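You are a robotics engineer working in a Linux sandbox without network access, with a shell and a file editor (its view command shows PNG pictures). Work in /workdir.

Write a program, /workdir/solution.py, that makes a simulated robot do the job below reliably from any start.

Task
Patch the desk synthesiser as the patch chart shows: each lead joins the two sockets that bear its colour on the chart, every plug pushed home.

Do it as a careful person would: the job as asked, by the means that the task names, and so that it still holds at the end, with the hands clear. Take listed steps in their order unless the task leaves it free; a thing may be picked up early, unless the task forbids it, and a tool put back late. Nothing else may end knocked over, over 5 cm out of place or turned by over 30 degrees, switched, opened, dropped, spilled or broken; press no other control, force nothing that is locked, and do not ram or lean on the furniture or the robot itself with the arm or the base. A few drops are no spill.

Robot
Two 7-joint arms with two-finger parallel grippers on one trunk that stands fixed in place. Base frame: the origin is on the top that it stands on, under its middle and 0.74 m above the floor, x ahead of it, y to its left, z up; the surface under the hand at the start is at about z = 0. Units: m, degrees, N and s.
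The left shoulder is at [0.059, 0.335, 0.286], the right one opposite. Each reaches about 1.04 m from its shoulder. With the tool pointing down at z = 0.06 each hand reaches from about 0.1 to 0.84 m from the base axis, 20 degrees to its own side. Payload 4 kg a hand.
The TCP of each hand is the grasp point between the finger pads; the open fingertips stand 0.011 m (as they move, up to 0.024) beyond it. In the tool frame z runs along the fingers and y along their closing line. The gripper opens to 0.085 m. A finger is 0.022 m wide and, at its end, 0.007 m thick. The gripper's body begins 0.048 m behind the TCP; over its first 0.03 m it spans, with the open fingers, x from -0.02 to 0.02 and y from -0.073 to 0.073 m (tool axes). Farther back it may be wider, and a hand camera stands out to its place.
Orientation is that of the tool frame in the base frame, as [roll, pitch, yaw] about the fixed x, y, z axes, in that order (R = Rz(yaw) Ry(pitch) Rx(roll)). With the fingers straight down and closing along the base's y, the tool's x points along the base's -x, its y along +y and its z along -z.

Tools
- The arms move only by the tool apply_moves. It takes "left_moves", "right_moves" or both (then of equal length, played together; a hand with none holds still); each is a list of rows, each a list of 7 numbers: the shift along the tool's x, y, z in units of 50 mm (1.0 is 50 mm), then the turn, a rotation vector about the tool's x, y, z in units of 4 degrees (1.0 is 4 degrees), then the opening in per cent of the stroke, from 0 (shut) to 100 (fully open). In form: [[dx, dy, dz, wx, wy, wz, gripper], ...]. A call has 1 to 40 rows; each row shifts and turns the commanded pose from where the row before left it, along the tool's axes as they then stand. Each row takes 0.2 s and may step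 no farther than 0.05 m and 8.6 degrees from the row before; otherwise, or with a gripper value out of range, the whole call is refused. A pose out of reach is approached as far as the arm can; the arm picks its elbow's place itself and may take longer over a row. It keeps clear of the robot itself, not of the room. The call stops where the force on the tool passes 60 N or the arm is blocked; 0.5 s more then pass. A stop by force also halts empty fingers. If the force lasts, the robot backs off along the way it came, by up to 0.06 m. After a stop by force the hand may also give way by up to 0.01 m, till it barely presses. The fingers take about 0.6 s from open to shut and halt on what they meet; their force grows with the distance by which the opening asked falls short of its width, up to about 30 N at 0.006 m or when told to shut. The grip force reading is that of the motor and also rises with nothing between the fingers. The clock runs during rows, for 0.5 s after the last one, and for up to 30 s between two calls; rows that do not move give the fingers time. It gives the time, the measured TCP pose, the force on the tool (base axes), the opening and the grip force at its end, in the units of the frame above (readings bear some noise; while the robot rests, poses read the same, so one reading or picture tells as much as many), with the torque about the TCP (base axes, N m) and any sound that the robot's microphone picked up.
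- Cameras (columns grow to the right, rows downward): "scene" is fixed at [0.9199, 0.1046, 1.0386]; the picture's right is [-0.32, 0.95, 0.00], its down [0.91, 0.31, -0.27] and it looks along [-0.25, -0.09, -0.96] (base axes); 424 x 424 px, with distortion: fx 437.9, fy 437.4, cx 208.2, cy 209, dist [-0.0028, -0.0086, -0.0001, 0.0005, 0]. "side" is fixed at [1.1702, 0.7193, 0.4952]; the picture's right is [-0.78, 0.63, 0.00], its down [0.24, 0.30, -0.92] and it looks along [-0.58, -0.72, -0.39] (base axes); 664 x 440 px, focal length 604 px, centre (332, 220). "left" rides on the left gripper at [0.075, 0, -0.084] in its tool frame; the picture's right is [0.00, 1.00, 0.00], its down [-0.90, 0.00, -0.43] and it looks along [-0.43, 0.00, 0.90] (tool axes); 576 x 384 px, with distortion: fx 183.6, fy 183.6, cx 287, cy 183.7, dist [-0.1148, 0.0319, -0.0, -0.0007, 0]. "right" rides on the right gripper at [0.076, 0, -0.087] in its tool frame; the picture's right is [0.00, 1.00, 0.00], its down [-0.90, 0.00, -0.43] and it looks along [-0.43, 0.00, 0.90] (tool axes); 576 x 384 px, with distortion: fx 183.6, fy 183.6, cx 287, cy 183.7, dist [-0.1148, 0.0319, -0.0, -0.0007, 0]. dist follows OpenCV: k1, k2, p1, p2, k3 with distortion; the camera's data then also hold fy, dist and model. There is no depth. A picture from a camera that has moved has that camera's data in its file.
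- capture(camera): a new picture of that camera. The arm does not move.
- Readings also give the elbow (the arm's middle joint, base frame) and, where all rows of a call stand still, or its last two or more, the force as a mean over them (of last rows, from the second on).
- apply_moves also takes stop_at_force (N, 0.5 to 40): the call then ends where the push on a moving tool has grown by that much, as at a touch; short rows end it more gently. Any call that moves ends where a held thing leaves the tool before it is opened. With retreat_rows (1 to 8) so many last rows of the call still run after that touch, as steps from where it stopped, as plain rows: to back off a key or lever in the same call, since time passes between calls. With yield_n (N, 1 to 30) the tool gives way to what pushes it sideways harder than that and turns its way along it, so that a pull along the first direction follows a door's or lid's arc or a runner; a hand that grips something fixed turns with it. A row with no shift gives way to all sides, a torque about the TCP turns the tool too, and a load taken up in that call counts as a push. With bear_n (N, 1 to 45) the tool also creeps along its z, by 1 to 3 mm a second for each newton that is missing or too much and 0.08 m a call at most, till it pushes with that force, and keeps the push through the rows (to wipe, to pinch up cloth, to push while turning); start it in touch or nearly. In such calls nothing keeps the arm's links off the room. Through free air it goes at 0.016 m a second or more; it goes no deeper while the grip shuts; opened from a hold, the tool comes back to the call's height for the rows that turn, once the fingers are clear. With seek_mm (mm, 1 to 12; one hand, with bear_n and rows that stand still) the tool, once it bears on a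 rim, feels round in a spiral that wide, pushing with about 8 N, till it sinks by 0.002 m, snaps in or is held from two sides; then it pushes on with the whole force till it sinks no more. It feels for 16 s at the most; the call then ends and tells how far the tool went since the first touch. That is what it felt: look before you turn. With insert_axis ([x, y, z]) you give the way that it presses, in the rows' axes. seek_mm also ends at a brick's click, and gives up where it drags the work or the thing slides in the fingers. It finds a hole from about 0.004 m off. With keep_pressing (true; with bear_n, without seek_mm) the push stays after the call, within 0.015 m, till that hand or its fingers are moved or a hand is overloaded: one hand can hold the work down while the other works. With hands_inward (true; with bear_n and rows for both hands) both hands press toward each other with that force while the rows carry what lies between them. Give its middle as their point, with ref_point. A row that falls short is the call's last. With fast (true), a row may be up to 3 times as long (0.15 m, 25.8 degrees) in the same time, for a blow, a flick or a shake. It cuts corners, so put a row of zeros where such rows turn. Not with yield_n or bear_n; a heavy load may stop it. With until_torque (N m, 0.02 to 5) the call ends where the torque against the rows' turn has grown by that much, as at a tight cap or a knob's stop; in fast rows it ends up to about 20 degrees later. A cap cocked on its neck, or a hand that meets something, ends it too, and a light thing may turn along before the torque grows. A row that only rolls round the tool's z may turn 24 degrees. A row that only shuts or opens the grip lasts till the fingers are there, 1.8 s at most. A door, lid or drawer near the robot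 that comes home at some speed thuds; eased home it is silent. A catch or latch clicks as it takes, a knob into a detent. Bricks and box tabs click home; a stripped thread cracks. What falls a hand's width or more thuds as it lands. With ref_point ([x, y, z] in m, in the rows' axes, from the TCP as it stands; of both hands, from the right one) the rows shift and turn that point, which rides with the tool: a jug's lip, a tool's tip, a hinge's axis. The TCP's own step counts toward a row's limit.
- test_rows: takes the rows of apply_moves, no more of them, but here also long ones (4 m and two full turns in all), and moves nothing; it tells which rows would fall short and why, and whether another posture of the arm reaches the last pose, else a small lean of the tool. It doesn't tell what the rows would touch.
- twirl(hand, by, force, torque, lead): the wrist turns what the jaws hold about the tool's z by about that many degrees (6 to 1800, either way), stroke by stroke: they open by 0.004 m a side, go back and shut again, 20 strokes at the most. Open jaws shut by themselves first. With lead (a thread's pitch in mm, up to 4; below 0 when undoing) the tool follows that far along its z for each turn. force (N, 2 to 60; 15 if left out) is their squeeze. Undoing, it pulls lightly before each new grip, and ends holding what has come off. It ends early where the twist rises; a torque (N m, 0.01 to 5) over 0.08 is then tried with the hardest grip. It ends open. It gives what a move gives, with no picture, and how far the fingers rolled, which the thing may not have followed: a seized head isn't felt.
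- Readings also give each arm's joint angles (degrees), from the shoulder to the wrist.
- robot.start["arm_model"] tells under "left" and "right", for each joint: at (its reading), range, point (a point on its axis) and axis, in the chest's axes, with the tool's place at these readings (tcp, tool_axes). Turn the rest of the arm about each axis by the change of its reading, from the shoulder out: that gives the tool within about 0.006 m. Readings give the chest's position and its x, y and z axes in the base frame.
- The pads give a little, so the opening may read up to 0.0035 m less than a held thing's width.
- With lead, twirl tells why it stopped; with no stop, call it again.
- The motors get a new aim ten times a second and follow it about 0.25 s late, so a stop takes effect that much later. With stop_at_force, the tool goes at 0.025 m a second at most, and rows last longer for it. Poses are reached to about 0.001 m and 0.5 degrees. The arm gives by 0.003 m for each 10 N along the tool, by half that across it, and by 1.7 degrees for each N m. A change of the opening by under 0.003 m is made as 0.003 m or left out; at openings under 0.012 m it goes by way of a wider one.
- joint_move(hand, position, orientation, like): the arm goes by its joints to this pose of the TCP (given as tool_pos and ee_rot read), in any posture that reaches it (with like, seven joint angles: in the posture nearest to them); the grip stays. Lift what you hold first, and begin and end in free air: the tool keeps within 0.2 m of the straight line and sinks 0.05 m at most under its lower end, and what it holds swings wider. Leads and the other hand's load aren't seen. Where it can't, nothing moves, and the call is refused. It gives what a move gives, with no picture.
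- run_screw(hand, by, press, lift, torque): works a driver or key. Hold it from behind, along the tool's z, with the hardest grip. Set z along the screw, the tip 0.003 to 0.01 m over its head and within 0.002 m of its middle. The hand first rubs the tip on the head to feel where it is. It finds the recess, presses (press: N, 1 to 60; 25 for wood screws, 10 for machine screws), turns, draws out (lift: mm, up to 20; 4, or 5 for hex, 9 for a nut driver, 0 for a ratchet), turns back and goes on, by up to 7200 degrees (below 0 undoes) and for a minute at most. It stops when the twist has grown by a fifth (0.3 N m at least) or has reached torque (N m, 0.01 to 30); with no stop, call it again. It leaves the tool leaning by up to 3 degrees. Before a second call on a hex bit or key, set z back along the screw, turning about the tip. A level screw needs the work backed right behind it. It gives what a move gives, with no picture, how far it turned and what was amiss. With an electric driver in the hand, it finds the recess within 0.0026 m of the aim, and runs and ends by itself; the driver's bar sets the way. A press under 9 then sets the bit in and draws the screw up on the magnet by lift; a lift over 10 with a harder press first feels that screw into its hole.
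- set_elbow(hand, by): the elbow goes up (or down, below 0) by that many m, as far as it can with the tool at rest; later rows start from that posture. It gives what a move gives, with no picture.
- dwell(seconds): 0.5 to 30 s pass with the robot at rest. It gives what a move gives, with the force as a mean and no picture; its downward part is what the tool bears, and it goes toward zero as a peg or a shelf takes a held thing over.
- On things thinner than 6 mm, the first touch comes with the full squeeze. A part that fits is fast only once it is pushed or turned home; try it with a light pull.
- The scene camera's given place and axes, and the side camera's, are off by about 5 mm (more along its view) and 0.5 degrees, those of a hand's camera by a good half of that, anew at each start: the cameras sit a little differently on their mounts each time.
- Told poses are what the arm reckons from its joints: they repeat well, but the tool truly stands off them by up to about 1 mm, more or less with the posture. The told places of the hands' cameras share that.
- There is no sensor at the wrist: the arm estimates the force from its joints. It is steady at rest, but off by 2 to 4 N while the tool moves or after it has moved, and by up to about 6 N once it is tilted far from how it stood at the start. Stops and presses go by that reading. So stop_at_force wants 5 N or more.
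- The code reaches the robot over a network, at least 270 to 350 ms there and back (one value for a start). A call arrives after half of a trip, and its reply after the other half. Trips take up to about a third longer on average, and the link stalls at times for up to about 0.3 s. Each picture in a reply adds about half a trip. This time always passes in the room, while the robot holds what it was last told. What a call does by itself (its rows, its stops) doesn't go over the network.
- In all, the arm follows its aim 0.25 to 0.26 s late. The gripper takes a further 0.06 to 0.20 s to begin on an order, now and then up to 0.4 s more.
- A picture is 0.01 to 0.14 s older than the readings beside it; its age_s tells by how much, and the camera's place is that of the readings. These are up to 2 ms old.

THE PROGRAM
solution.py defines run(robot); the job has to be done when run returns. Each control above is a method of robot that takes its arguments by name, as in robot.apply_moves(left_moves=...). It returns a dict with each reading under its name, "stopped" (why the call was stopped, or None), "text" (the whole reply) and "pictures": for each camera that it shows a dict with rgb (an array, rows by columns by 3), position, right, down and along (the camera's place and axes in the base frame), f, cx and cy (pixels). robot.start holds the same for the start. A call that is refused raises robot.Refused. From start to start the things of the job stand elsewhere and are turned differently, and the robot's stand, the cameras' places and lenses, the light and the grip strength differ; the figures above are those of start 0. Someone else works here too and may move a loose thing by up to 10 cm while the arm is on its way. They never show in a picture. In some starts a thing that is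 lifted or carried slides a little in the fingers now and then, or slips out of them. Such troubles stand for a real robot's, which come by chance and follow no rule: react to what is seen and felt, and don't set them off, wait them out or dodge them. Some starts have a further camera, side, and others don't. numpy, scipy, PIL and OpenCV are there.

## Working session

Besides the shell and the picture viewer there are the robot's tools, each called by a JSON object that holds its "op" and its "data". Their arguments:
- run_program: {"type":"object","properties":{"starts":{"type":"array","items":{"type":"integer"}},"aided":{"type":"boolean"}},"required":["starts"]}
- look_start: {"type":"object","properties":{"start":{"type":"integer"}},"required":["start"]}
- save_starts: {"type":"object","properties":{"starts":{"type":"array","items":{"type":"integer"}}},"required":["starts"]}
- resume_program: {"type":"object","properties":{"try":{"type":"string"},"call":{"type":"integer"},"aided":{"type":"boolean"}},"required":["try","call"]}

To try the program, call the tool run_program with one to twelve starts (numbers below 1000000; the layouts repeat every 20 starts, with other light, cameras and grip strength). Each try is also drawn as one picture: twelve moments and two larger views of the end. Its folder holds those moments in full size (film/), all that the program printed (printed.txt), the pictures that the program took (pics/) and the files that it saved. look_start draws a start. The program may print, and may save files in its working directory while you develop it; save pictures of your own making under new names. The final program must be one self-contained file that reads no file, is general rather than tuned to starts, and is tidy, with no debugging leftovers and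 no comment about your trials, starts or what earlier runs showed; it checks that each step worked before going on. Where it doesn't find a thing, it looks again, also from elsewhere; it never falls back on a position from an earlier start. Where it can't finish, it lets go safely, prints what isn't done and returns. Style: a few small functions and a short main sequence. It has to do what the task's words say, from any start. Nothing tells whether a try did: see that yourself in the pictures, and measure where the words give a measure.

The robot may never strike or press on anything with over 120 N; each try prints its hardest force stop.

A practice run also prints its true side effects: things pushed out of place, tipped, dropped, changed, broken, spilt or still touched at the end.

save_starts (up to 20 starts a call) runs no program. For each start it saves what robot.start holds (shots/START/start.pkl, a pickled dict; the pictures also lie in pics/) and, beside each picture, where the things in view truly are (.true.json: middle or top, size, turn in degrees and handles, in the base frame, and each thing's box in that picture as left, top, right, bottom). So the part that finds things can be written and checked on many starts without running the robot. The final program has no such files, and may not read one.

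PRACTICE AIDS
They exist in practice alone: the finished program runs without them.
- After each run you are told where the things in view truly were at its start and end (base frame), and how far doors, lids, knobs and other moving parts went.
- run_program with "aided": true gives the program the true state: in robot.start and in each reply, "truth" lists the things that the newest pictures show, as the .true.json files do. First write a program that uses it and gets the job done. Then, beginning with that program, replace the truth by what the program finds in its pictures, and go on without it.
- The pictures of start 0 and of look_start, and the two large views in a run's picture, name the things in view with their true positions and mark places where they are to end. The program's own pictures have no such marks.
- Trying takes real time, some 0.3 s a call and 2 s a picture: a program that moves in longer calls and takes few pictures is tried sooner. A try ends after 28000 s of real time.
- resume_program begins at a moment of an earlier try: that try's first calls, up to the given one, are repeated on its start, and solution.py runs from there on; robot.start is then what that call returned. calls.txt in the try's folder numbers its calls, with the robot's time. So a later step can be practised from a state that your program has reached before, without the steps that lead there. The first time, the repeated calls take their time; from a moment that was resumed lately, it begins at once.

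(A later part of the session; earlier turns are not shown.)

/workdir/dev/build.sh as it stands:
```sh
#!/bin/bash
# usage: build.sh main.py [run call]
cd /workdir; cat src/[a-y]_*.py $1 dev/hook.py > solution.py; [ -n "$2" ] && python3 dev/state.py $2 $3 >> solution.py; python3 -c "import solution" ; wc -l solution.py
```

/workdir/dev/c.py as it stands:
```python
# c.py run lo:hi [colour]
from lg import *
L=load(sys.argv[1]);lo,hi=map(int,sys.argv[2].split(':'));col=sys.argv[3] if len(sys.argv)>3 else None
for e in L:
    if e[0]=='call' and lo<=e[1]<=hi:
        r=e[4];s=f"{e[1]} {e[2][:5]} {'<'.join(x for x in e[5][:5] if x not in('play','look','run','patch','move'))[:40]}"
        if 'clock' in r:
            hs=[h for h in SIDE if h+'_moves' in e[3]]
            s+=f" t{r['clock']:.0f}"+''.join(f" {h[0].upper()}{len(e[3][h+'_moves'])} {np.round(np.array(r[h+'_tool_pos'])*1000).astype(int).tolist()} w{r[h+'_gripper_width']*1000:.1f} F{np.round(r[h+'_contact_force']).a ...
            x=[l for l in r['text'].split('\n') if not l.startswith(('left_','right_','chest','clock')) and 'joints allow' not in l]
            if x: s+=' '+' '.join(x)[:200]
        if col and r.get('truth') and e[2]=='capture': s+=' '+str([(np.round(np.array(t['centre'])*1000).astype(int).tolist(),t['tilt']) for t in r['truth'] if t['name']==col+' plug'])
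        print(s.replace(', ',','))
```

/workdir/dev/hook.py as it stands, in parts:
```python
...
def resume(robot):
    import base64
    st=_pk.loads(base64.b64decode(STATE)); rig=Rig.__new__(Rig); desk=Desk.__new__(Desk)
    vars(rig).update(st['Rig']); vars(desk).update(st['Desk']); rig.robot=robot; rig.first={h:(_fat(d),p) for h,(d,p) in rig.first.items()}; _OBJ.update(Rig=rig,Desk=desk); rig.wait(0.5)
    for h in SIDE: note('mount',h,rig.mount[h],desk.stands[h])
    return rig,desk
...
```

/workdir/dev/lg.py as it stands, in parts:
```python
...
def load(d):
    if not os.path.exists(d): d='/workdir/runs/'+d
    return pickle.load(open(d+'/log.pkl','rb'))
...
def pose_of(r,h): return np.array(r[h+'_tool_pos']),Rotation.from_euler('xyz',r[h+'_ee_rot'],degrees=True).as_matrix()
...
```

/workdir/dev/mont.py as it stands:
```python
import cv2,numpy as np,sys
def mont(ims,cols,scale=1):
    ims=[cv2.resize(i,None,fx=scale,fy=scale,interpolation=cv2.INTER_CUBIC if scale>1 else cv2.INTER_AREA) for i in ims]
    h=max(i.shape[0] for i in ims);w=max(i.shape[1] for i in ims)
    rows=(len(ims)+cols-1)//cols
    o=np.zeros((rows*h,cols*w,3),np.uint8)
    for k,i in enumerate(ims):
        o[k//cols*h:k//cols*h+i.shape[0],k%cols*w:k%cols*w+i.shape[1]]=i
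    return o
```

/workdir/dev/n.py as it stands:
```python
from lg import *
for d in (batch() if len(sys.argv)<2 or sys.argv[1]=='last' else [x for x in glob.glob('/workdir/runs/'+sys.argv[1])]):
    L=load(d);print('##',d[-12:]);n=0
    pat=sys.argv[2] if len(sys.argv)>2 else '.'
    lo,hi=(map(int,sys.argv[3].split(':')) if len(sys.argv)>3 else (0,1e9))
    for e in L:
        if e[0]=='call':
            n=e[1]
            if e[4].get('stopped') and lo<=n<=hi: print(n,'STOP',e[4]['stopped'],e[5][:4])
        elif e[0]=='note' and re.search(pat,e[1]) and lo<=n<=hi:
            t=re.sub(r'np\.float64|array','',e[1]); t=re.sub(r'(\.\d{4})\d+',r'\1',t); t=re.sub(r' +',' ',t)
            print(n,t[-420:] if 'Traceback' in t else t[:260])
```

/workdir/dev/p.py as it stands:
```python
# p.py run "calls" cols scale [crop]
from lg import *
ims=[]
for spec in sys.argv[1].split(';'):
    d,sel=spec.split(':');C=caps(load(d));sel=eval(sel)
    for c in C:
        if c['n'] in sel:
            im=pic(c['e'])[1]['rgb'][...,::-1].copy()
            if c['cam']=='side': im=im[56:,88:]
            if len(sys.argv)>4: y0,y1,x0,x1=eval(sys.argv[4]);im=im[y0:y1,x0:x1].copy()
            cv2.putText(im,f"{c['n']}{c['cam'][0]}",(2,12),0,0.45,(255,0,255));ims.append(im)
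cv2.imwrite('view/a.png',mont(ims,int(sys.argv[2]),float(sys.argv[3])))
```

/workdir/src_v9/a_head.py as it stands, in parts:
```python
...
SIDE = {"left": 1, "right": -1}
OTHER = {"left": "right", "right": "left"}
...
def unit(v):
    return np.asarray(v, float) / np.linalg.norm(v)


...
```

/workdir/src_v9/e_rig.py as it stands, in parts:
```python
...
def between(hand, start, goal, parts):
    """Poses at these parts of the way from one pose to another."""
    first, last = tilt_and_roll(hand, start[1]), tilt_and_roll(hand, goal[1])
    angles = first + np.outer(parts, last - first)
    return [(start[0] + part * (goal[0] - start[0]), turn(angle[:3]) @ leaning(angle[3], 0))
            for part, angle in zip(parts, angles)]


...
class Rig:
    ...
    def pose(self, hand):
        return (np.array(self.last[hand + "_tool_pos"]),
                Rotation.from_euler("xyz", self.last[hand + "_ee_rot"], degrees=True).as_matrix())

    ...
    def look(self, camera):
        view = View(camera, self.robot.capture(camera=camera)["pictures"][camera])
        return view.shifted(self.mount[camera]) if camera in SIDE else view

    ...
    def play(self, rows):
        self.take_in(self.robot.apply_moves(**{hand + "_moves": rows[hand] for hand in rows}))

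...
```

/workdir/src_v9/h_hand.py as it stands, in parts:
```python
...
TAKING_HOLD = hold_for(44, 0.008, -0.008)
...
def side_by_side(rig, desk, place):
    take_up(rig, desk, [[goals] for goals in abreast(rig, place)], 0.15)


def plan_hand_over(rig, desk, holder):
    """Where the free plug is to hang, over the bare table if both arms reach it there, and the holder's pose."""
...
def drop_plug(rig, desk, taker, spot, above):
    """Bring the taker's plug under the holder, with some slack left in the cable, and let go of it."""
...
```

View /workdir/view/a.png

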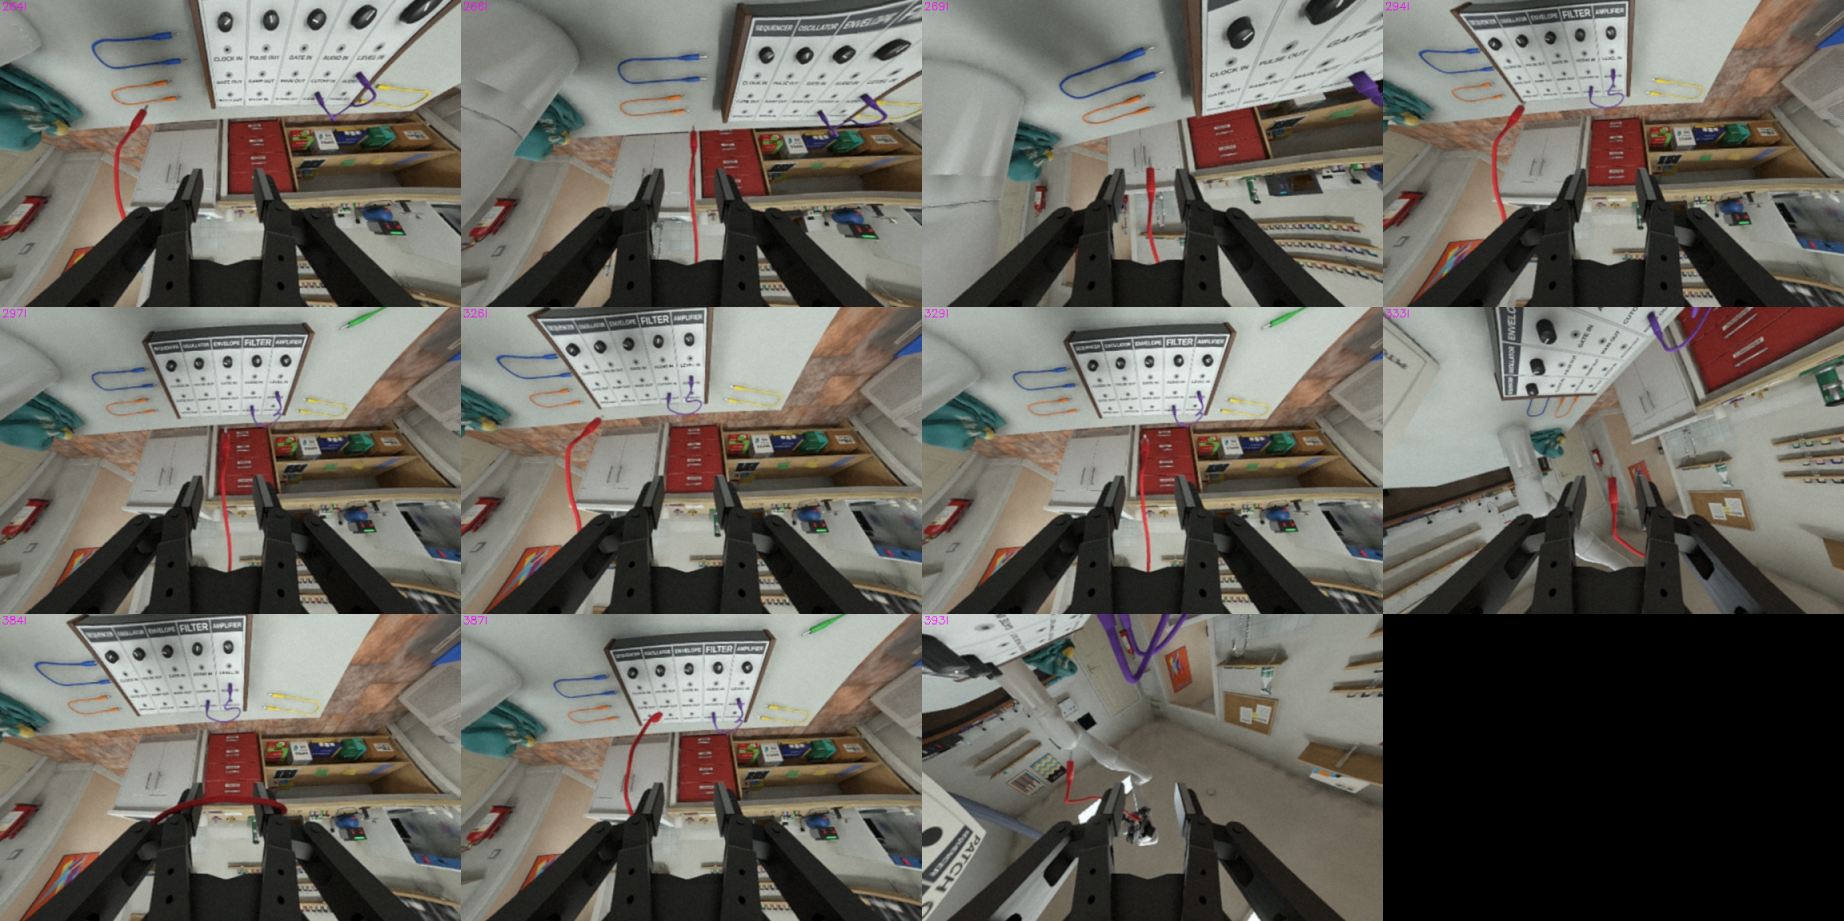

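```bash
cd /workdir && python3 dev/n.py 039_start335 'take|dangling' 380:452 | cut -c1-150; python3 dev/c.py 039_start335 364:388 none | cut -c1-200; python3 dev/p.py "039_start335:list(range(405,450))" 3 1.0
```

```text
## 039_start335
387 dangling 0.7228 [0.078, 0.042, -0.021] [-0.0554, -0.9505, -0.3058]
387 take left [0.502, -0.0115, 0.2204] [-0.0301, -0.9316, -0.3623]
393 take left [0.5011, -0.0113, 0.2211] [0.0113, -0.9281, -0.3723]
398 TROUBLE patch the dangling plug was missed 764.7
415 dangling 0.7355 [-0.042, 0.012, -0.045] [-0.1653, -0.8663, -0.4713]
415 take left [0.2526, -0.2213, 0.1131] [0.1897, -0.789, -0.5844]
419 take left [0.2526, -0.2199, 0.1135] [0.2478, -0.7114, -0.6576]
424 TROUBLE patch the dangling plug was missed 831.4
443 dangling 0.7593 [-0.048, 0.015, -0.039] [0.2725, -0.8388, -0.4713]
443 take left [0.2426, -0.2187, 0.1195] [0.1964, -0.7402, -0.643]
446 take left [0.2432, -0.2163, 0.1209] [0.2203, -0.7817, -0.5835]
452 TROUBLE patch the dangling plug was missed 900.1
364 captu measure_hold<inspect<persist
365 test_ reaches<easiest<take_up<side_by_side<let
366 apply glide<take_up<side_by_side t702 L8 [407,-93,250] w9.6 F[-1,-1,0] R8 [381,-216,262] w9.1 F[0,2,-2]
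367 set_e trim<glide<take_up<side_by_side t704
368 apply glide<take_up<side_by_side t706 L6 [399,-92,263] w9.6 F[-2,-3,0] R6 [389,-218,267] w9.1 F[2,0,-1]
369 set_e trim<glide<take_up<side_by_side t708
370 apply glide<take_up<side_by_side t709 L4 [394,-90,270] w9.6 F[-1,0,0] R4 [394,-221,270] w9.1 F[1,0,-2]
371 set_e trim<glide<take_up<side_by_side t711
372 test_ reaches<easiest<take_up<side_by_side<let
373 apply glide<take_up<side_by_side t713 L7 [423,2,270] w9.6 F[-2,-2,1] R7 [423,-127,270] w9.1 F[3,-2,-2]
374 set_e trim<glide<take_up<side_by_side t715
375 apply glide<take_up<side_by_side t717 L4 [427,10,270] w9.6 F[-3,-2,0] R4 [426,-120,270] w9.1 F[2,-3,-1]
376 test_ reaches<easiest<take_up<drop_plug<let_da
377 apply glide<take_up<drop_plug t720 L12 [425,-56,300] w9.6 F[-3,-1,9] R12 [353,-79,465] w9.1 F[4,-1,-9]
378 set_e trim<glide<take_up<drop_plug t722
379 apply grip<drop_plug<let_dangle<hand_over t723 L1 [426,-54,296] w42.9 F[-3,-3,0]
380 apply glide<drop_plug<let_dangle t725 L4 [387,-8,310] w42.9 F[-2,-2,0]
381 dwell wait<drop_plug<let_dangle<hand_over<take t729
382 apply glide<find_dangling<hand_over t731 L5 [485,48,330] w43.2 F[-3,-3,2]
383 set_e trim<glide<find_dangling<hand_over t732
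384 captu find_dangling<hand_over<take_both
385 apply glide<find_dangling<hand_over t735 L5 [381,-1,319] w43.2 F[-2,-1,0]
386 set_e trim<glide<find_dangling<hand_over t736
387 captu find_dangling<hand_over<take_both
388 test_ reaches<easiest<take_dangling<hand_over<
```

View /workdir/view/a.png

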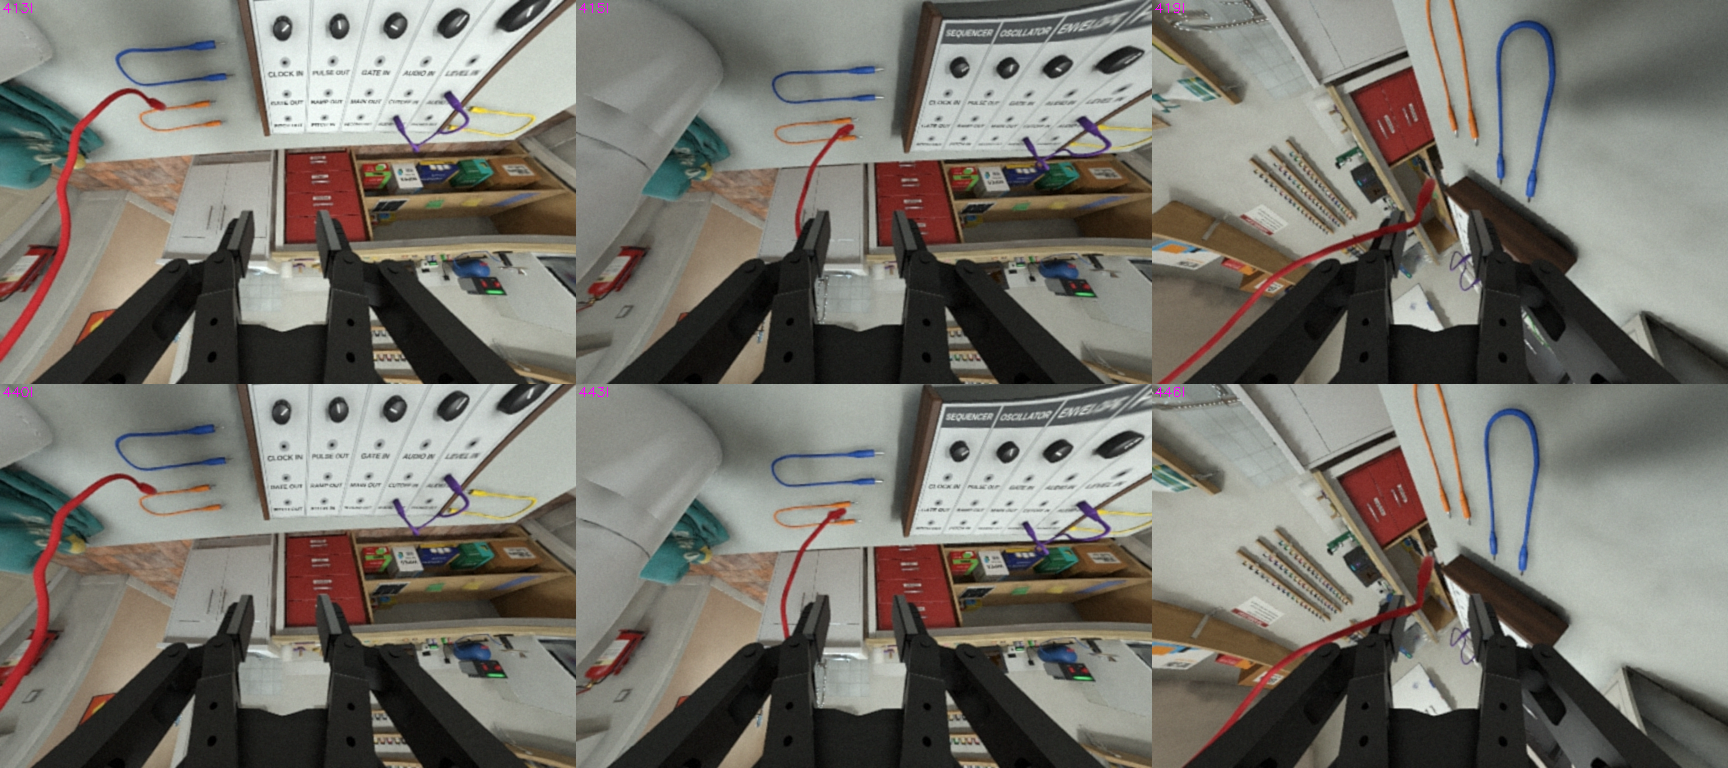

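```bash
cd /workdir && ls runs/039_start315/pics | head -5; ls runs/039_start335/pics | head -5;  ls runs/038_start295/pics | head -5; cat dev/hook.py dev/state.py; python3 dev/c.py 039_start335 238:266 none | cut -c1-160
```

```text
000_left.json
000_left.png
000_right.json
000_right.png
000_scene.json
000_left.json
000_left.png
000_right.json
000_right.png
000_scene.json
000_left.json
000_left.png
000_right.json
000_right.png
000_scene.json


import pickle as _pk, sys as _sys, time as _time, traceback as _tb
_LOG=[]
def note(*a):
    if a[0]=='TROUBLE' and sum(e[0]=='note' and e[1].startswith('TROUBLE ') for e in _LOG)>24: raise KeyboardInterrupt
    _LOG.append(('note',' '.join(str(np.round(x,4).tolist() if isinstance(x,(np.ndarray,float)) else x) for x in a)))
_OBJ={}
def _keep(cls):
    init=cls.__init__
    def f(s,*a,**k): _OBJ[cls.__name__]=s; init(s,*a,**k)
    cls.__init__=f
_keep(Rig);_keep(Desk)
def _slimfirst(f): return {h:({k:v for k,v in vars(vw).items() if k not in('rgb','grey')},p) for h,(vw,p) in f.items()}
def _fat(d):
    v=View.__new__(View); vars(v).update(d); return v
def _snap(): return _pk.dumps({n:{k:(_slimfirst(v) if k=='first' else v) for k,v in vars(o).items() if k not in('robot','last')} for n,o in _OBJ.items()})
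def resume(robot):
    import base64
    st=_pk.loads(base64.b64decode(STATE)); rig=Rig.__new__(Rig); desk=Desk.__new__(Desk)
    vars(rig).update(st['Rig']); vars(desk).update(st['Desk']); rig.robot=robot; rig.first={h:(_fat(d),p) for h,(d,p) in rig.first.items()}; _OBJ.update(Rig=rig,Desk=desk); rig.wait(0.5)
    for h in SIDE: note('mount',h,rig.mount[h],desk.stands[h])
    return rig,desk
class _Spy:
    def __init__(s,r): s.r=r; s.start=r.start; s.Refused=r.Refused; s.n=0; _LOG.append(('start',s.slim(r.start)))
    def slim(s,o):
        o=dict(o); o['pictures']={c:dict(p,rgb=cv2.imencode('.png',p['rgb'])[1]) for c,p in o.get('pictures',{}).items()}; return o
    def __getattr__(s,k):
        def f(**kw):
            o=getattr(s.r,k)(**kw); s.n+=1; st=[]; fr=_sys._getframe(1)
            while fr and len(st)<7: st.append(fr.f_code.co_name); fr=fr.f_back
            _LOG.append(('call',s.n,k,kw,s.slim(o),st,_snap()))
            if 'truth' in o: s.truth=o['truth']
            return o
        return f
_run=run
def run(robot):
    t=_time.time(); c=_time.process_time()
    try: _run(_Spy(robot))
    except BaseException: note(_tb.format_exc()); print(_tb.format_exc()[-80:])
    finally: note('real',round(_time.time()-t),'cpu',round(_time.process_time()-c)); _pk.dump(_LOG,open('log.pkl','wb'))
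from lg import *
import base64
L=load(sys.argv[1]);n=int(sys.argv[2])
e=[e for e in L if e[0]=='call' and e[1]>=n][:2][-1]
st=pickle.loads(e[6]);st['Rig'].setdefault('model',L[0][1]['arm_model']);st['Rig'].setdefault('chest',np.array(L[0][1]['chest position']))
print(f"\nSTATE={base64.b64encode(pickle.dumps(st))!r}\n")
238 captu find_dangling<hand_over<take_both
239 test_ reaches<easiest<take_dangling<hand_over<
240 apply glide<take_dangling<hand_over t452 R4 [545,105,179] w42.1 F[2,-3,-2]
241 set_e trim<glide<take_dangling<hand_over t455
242 apply glide<take_dangling<hand_over t456 R4 [545,105,174] w42.1 F[2,-4,1]
243 captu take_dangling<hand_over<take_both
244 test_ reaches<easiest<take_up<take_dangling<ha
245 apply glide<take_up<take_dangling t460 R5 [566,128,172] w42.1 F[2,-4,-2]
246 apply grip<close_on_plug<take_dangling<hand_ov t461 R1 [565,127,172] w9.6 F[2,-4,-2]
247 test_ reaches<easiest<take_up<side_by_side<han
248 apply glide<take_up<side_by_side t464 L8 [590,216,270] w9.6 F[0,0,0] R8 [590,86,270] w9.6 F[3,-2,-1]
249 set_e trim<glide<take_up<side_by_side t466
250 test_ reaches<easiest<take_up<side_by_side<let
251 apply glide<take_up<side_by_side t468 L4 [590,216,270] w9.6 F[0,0,-1] R4 [590,85,270] w9.6 F[2,-1,0]
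252 test_ reaches<easiest<take_up<side_by_side<let
253 apply glide<take_up<side_by_side t472 L12 [467,24,270] w9.6 F[0,0,-1] R12 [465,-107,271] w9.6 F[1,0,0]
254 set_e trim<glide<take_up<side_by_side t473
255 apply glide<take_up<side_by_side t477 L13 [342,-169,269] w9.6 F[0,0,-1] R13 [342,-298,271] w9.6 F[3,0,-2]
256 test_ reaches<easiest<take_up<drop_plug<let_da
257 apply glide<take_up<drop_plug t480 L10 [305,-194,211] w9.6 F[0,0,-2] R10 [219,-256,384] w9.6 F[2,-1,-2]
258 set_e trim<glide<take_up<drop_plug t482
259 apply grip<drop_plug<let_dangle<hand_over t483 L1 [305,-195,211] w43.2 F[0,0,-1]
260 apply glide<drop_plug<let_dangle t485 L4 [326,-138,230] w43.2 F[-1,0,-2]
261 dwell wait<drop_plug<let_dangle<hand_over<take t489
262 apply glide<find_dangling<hand_over t496 L30 [350,-132,249] w43.2 F[-2,-1,0]
263 set_e trim<glide<find_dangling<hand_over t497
264 captu find_dangling<hand_over<take_both
265 apply glide<find_dangling<hand_over t500 L5 [247,-179,240] w43.2 F[-2,-2,1]
266 captu find_dangling<hand_over<take_both
```

```bash
cd /workdir && ls runs/039_start315/pics runs/039_start335/pics runs/038_start295/pics | grep -c side; for r in 039_start315 039_start335 038_start295; do ls runs/$r/pics | grep -c side; done; python3 dev/c.py 039_start315 386:390 none | cut -c1-160; cat > dev/m11.py <<'EOF'
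def film(rig):
    for c in (rig.cameras[-1], "left", "right"): rig.look(c)
def run(robot):
    rig,desk=resume(robot)
    rig.held["right"]=TAKING_HOLD
    film(rig)
    side_by_side(rig, desk, rig.pose("right")[0]); film(rig)
    spot, above = plan_hand_over(rig, desk, "right")
    side_by_side(rig, desk, spot); film(rig)
    move=rig.move
    def steps(goals,speed=0.2):
        paths={h:between(h,rig.pose(h),goals[h],[0.4,0.7,1]) for h in goals}
        for k in range(3):
            move({h:paths[h][k] for h in goals},speed); film(rig)
    rig.move=steps
    drop_plug(rig, desk, "left", spot, above); film(rig)
EOF
```

```text
36
16
4
16
386 test_ reaches<easiest<take_up<take_dangling<ha
387 apply glide<take_up<take_dangling t719 R5 [588,135,170] w43.2 F[-2,0,0]
388 apply grip<close_on_plug<take_dangling<hand_ov t721 R1 [588,135,171] w9.2 F[-2,0,0]
389 test_ reaches<easiest<take_up<side_by_side<han
390 apply glide<take_up<side_by_side t724 L8 [590,215,270] w9.6 F[-1,2,-1] R8 [590,86,270] w9.2 F[0,0,0]
```

```bash
cd /workdir && dev/build.sh dev/m11.py 039_start315 388
```

```text
1730 solution.py
```

{"op": "resume_program", "data": {"try": "runs/039_start315", "call": 388}}

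```text
start 315: the program ran to its end; ended at 739 s after 17 calls; force stops 0; side effects: patch orange a is still touched; patch orange b is still touched; patch orange lead is still touched; picture: runs/040_start315/film.png
truly, at the start (base frame, m): red patch lead middle [0.124, -0.19, 0.002]; red plug middle [0.215, -0.185, 0.005], turned 115.0 degrees; red plug middle [0.202, -0.142, 0.005], turned 108.0 degrees; yellow patch lead middle [0.753, 0.055, 0.002]; yellow plug middle [0.689, -0.011, 0.005], turned 130.0 degrees; yellow plug middle [0.666, 0.027, 0.005], turned 126.0 degrees; blue patch lead middle [0.217, -0.269, 0.002]; blue plug middle [0.296, -0.224, 0.005], turned -51.0 degrees; blue plug middle [0.265, -0.192, 0.005], turned 137.0 degrees; green patch lead middle [0.569, 0.256, 0.002]; green plug middle [0.55, 0.167, 0.005], turned 156.0 degrees; green plug middle [0.51, 0.186, 0.005], turned -110.0 degrees; orange patch lead middle [0.252, -0.365, 0.002]; orange plug middle [0.327, -0.314, 0.005], turned 142.0 degrees; orange plug middle [0.295, -0.285, 0.005], turned 140.0 degrees; purple patch lead middle [0.678, 0.173, 0.002]
truly, at the end (base frame, m): red patch lead middle [0.45, -0.199, 0.13]; red plug middle [0.441, -0.152, 0.063], turned -131.0 degrees; red plug middle [0.401, -0.189, 0.063], turned -18.0 degrees; yellow patch lead middle [0.753, 0.055, 0.002]; yellow plug middle [0.689, -0.011, 0.005], turned 130.0 degrees; yellow plug middle [0.666, 0.027, 0.005], turned 126.0 degrees; blue patch lead middle [0.217, -0.269, 0.002]; blue plug middle [0.296, -0.224, 0.005], turned -51.0 degrees; blue plug middle [0.265, -0.192, 0.005], turned 137.0 degrees; green patch lead middle [0.569, 0.256, 0.002]; green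 plug middle [0.55, 0.167, 0.005], turned 156.0 degrees; green plug middle [0.51, 0.186, 0.005], turned -110.0 degrees; orange patch lead middle [0.323, -0.247, 0.317]; orange plug middle [0.35, -0.3, 0.248], turned 68.0 degrees; orange plug middle [0.338, -0.171, 0.25], turned -129.0 degrees; purple patch lead middle [0.56, -0.052, 0.087]
^^^^^^^^^^^^^^^^^^^
AttributeError: Can't get local object 'run.<locals>.steps'
```

```bash
cd /workdir && sed -i 's/    move=rig.move/    move=lambda g,s: Rig.move0(rig,g,s)/; s/    def steps(goals,speed=0.2):/    def steps(rig,goals,speed=0.2):/; s/    rig.move=steps/    Rig.move0=Rig.move; Rig.move=steps/' dev/m11.py && dev/build.sh dev/m11.py 039_start315 388
```

```text
1730 solution.py
```

{"op": "resume_program", "data": {"try": "runs/039_start315", "call": 388}}

```text
start 315: the program ran to its end; ended at 745 s after 23 calls; force stops 0; side effects: patch orange a is still touched; patch orange b is still touched; patch orange lead is still touched; picture: runs/041_start315/film.png
truly, at the start (base frame, m): red patch lead middle [0.124, -0.19, 0.002]; red plug middle [0.215, -0.185, 0.005], turned 115.0 degrees; red plug middle [0.202, -0.142, 0.005], turned 108.0 degrees; yellow patch lead middle [0.753, 0.055, 0.002]; yellow plug middle [0.689, -0.011, 0.005], turned 130.0 degrees; yellow plug middle [0.666, 0.027, 0.005], turned 126.0 degrees; blue patch lead middle [0.217, -0.269, 0.002]; blue plug middle [0.296, -0.224, 0.005], turned -51.0 degrees; blue plug middle [0.265, -0.192, 0.005], turned 137.0 degrees; green patch lead middle [0.569, 0.256, 0.002]; green plug middle [0.55, 0.167, 0.005], turned 156.0 degrees; green plug middle [0.51, 0.186, 0.005], turned -110.0 degrees; orange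 patch lead middle [0.252, -0.365, 0.002]; orange plug middle [0.327, -0.314, 0.005], turned 142.0 degrees; orange plug middle [0.295, -0.285, 0.005], turned 140.0 degrees; purple patch lead middle [0.678, 0.173, 0.002]
truly, at the end (base frame, m): red patch lead middle [0.45, -0.199, 0.13]; red plug middle [0.441, -0.152, 0.063], turned -131.0 degrees; red plug middle [0.401, -0.189, 0.063], turned -18.0 degrees; yellow patch lead middle [0.753, 0.055, 0.002]; yellow plug middle [0.689, -0.011, 0.005], turned 130.0 degrees; yellow plug middle [0.666, 0.027, 0.005], turned 126.0 degrees; blue patch lead middle [0.217, -0.269, 0.002]; blue plug middle [0.296, -0.224, 0.005], turned -51.0 degrees; blue plug middle [0.265, -0.192, 0.005], turned 137.0 degrees; green patch lead middle [0.569, 0.256, 0.002]; green plug middle [0.55, 0.167, 0.005], turned 156.0 degrees; green plug middle [0.51, 0.186, 0.005], turned -110.0 degrees; orange patch lead middle [0.26, -0.225, 0.347]; orange plug middle [0.265, -0.276, 0.315], turned 86.0 degrees; orange plug middle [0.304, -0.199, 0.228], turned -103.0 degrees; purple patch lead middle [0.56, -0.052, 0.087]
 where it was sent")
<run_path>.Shortfall: a hand did not get where it was sent
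```

```bash
cd /workdir; python3 dev/c.py 041_start315 0:70 none | grep -v captu| cut -c1-200; python3 dev/p.py "041_start315:range(0,34)" 3 0.9
```

```text
1 dwell wait<resume<<module> t722
5 test_ reaches<easiest<take_up<side_by_side
6 apply glide<take_up<side_by_side t726 L8 [588,200,270] w9.6 F[-1,1,0] R8 [587,70,270] w9.2 F[2,0,2]
10 test_ reaches<easiest<take_up<side_by_side
11 apply glide<take_up<side_by_side t732 L12 [464,16,271] w9.6 F[0,1,-1] R12 [465,-115,271] w9.2 F[1,1,1]
12 set_e trim<glide<take_up<side_by_side t734
13 apply glide<take_up<side_by_side t737 L12 [342,-169,268] w9.6 F[0,1,0] R12 [341,-299,270] w9.2 F[1,2,0]
17 test_ reaches<easiest<take_up<drop_plug
18 apply glide<<lambda><steps t740 L4 [326,-180,248] w9.6 F[-1,1,2] R4 [292,-282,315] w9.2 F[3,-1,-2]
19 set_e trim<glide<<lambda><steps t742
23 apply glide<<lambda><steps t745 L4 [307,-192,245] w9.6 F[-12,2,30] R4 [258,-275,338] w9.2 F[15,-2,-31]
```

View /workdir/view/a.png

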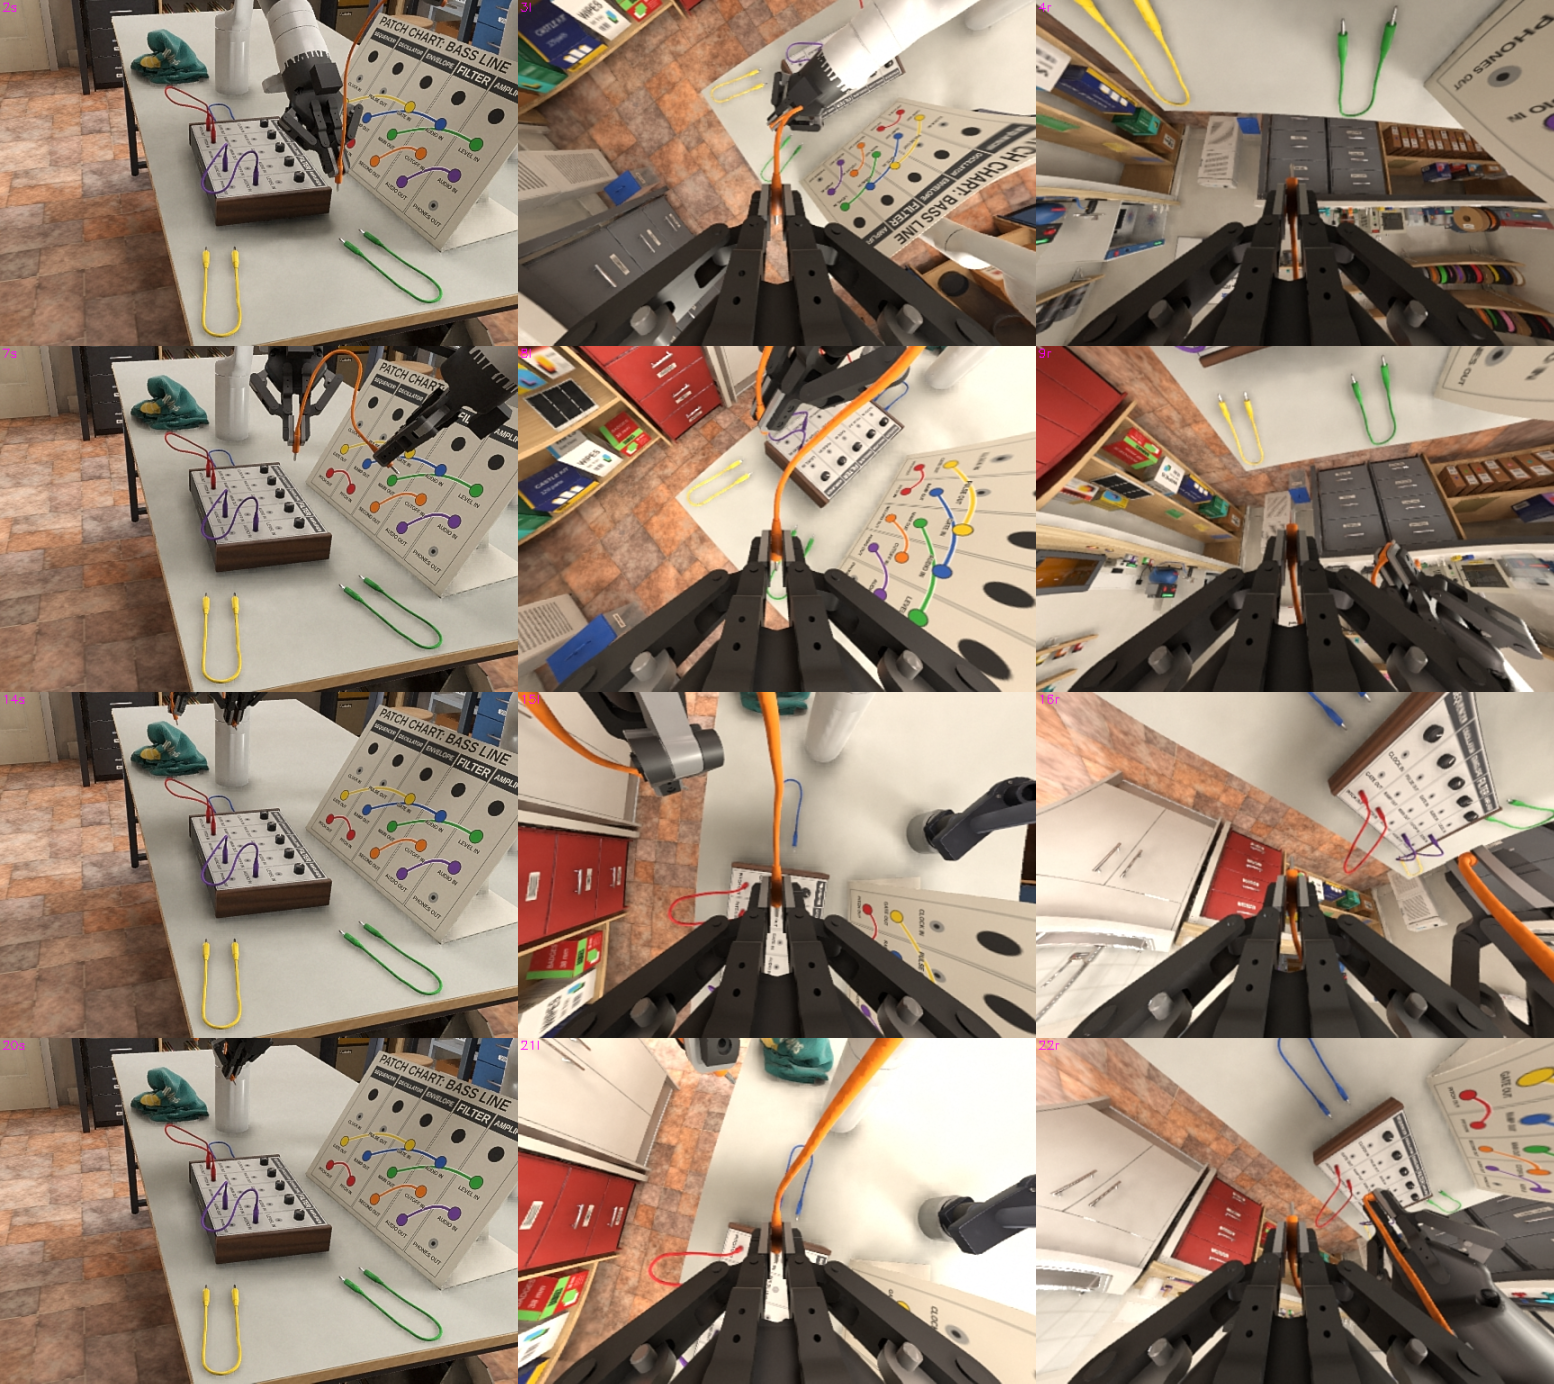

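```bash
cd /workdir && cat > dev/z4.py <<'EOF'
from lg import *
import collections
for d in sorted(glob.glob('runs/03[4-9]*')):
    try: L=load(d)
    except Exception: continue
    cur={}; out=[]; col=None
    def flush():
        global cur
        if cur: out.append(f"{col}:"+",".join(f"{k}{v:.0f}" for k,v in cur.items() if v>92))
        cur={}
    for e in L:
        if e[0]=='note':
            if e[1].startswith('====='): flush(); col=e[1].split()[1][0]
            if e[1].startswith('TROUBLE') and 'slip' in e[1] or e[1].startswith('snag') and 'False' not in e[1]: flush(); out.append('*'+e[1].split()[0][:2]+'*')
        elif e[0]=='call' and e[2]=='apply_moves':
            held=pickle.loads(e[6])['Rig']['held']
            if all(held.values()):
                P={h:pose_of(e[4],h) for h in SIDE}
                if abs(P['left'][0][2]-P['right'][0][2])<0.13:
                    for h in SIDE:
                        if held[h][1][0]<0: continue
                        v=unit((P[OTHER[h]][0]-P[h][0])*[1,1,0]); f=-unit(P[h][1][:,0]*[1,1,0])
                        k=h[0].upper()+('s' if 'side_by_side' in e[5] else 'i' if 'inspect' in e[5] else 'd' if 'drop_plug' in e[5] else 'c')
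                        cur[k]=max(cur.get(k,0),np.degrees(np.arccos(v@f)))
    flush()
    s=' '.join(x for x in out if not x.endswith(':'))
    print(d[5:],re.sub(r'(\*sn\* ?)+','*sn* ',s)[:330])
EOF
python3 dev/z4.py
```

```text
034_start50 p:Lc102 o:Lc103 y:Lc92
034_start51 o:Lc102 b:Rc104 y:Rc122
034_start53 o:Lc102
034_start54 o:Lc102 b:Rc105 y:Rc104
034_start56 p:Lc100 o:Lc101 g:Li92,Lc101 b:Li94,Lc100
034_start68 o:Lc102 b:Lc101
035_start115 p:Rs100,Li107,Lc93 r:Rs100,Li111,Ri111,Rc125 g:Li109 b:Rs100,Li109
035_start57 g:Li93,Lc101 b:Lc103 y:Lc102
035_start62 y:Lc102
035_start72 o:Lc102
035_start81 o:Lc103 y:Lc103
035_start99 r:Rc126 g:Lc102 b:Li94,Ri111,Lc101 y:Lc101
036_start119 r:Rc112 *TR* g:Lc101 b:Lc101 y:Lc101
036_start135 p:Rs100,Li108 r:Rs100,Li111,Ri110,Rc142 o:Rs100,Li109 g:Li110 b:Rs100,Li109 y:Rs100,Li110,Rc101
036_start155 p:Rs100,Li109 r:Rs100,Li111,Ri110,Rc122 *TR* o:Rs100,Li109 g:Li109 b:Rs100,Li110 y:Rs100,Li110,Rc102 o:Ls179,Rs167,Li109
036_start175 p:Li108,Lc92 r:Li111,Ri110,Rc121 o:Li109 g:Li109 *TR* g:Li109 b:Li110 y:Li110 *TR* y:Li110,Rc101
036_start86 p:Lc102 o:Rc103 g:Li93,Lc102
037_start195 p:Li108,Lc92 r:Rs96,Li111,Ri111,Rc106 o:Li109 g:Li109,Lc93 *sn* b:Li109 y:Li112 *TR* y:Li114
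037_start215 p:Li108,Lc93 r:Li111,Ri110,Rc121 *sn* o:Li108,Lc92 g:Li107,Lc103 b:Li109 y:Rs100,Li111
037_start235 p:Li109,Lc92 r:Li111,Ri109,Rc119 *sn* r:Rc118,Ls151,Li109,Ri109 *TR* *TR* o:Li109 g:Li109,Lc92 b:Rs148,Li109,Rc102 y:Li111,Rc101
037_start255 p:Li108 r:Li111,Ri110,Rc121 *sn* o:Li109 *TR* o:Li109,Rc121 *TR* o:Li110 o:Ls143,Li110 g:Li110 *TR* g:Li108 g:Li110,Rc96
038_start101 o:Lc102 *TR* b:Lc101,Rc105 *sn* y:Lc103 *sn* 
038_start275 p:Li108,Lc92 *TR* r:Li111,Ri110,Rc125 *TR* o:Li109 g:Li109,Lc92 *TR* *TR* b:Rs172,Li108,Rc104 y:Li112,Rc101
038_start295 p:Li109,Lc93 r:Rs100,Ls93,Li111 r:Rs100,Li111,Ri110,Rc122 o:Li109 g:Li106 *TR* g:Li110,Lc94 b:Rs100 *TR* b:Li109 y:Li111,Rc102
039_start102 o:Lc117 *sn* b:Rc104 y:Lc102
039_start139 *TR*
039_start315 p:Li108,Lc92 r:Rs100,Li111,Ri111,Rc120 o:Rs100 *TR* o:Li109 g:Li109,Lc92 b:Rs100 *TR* b:Li109 y:Li111,Rc101
039_start335 p:Li108,Lc92 r:Rs100 *TR* *TR* r:Ls154,Rs96,Li110,Ri110
```

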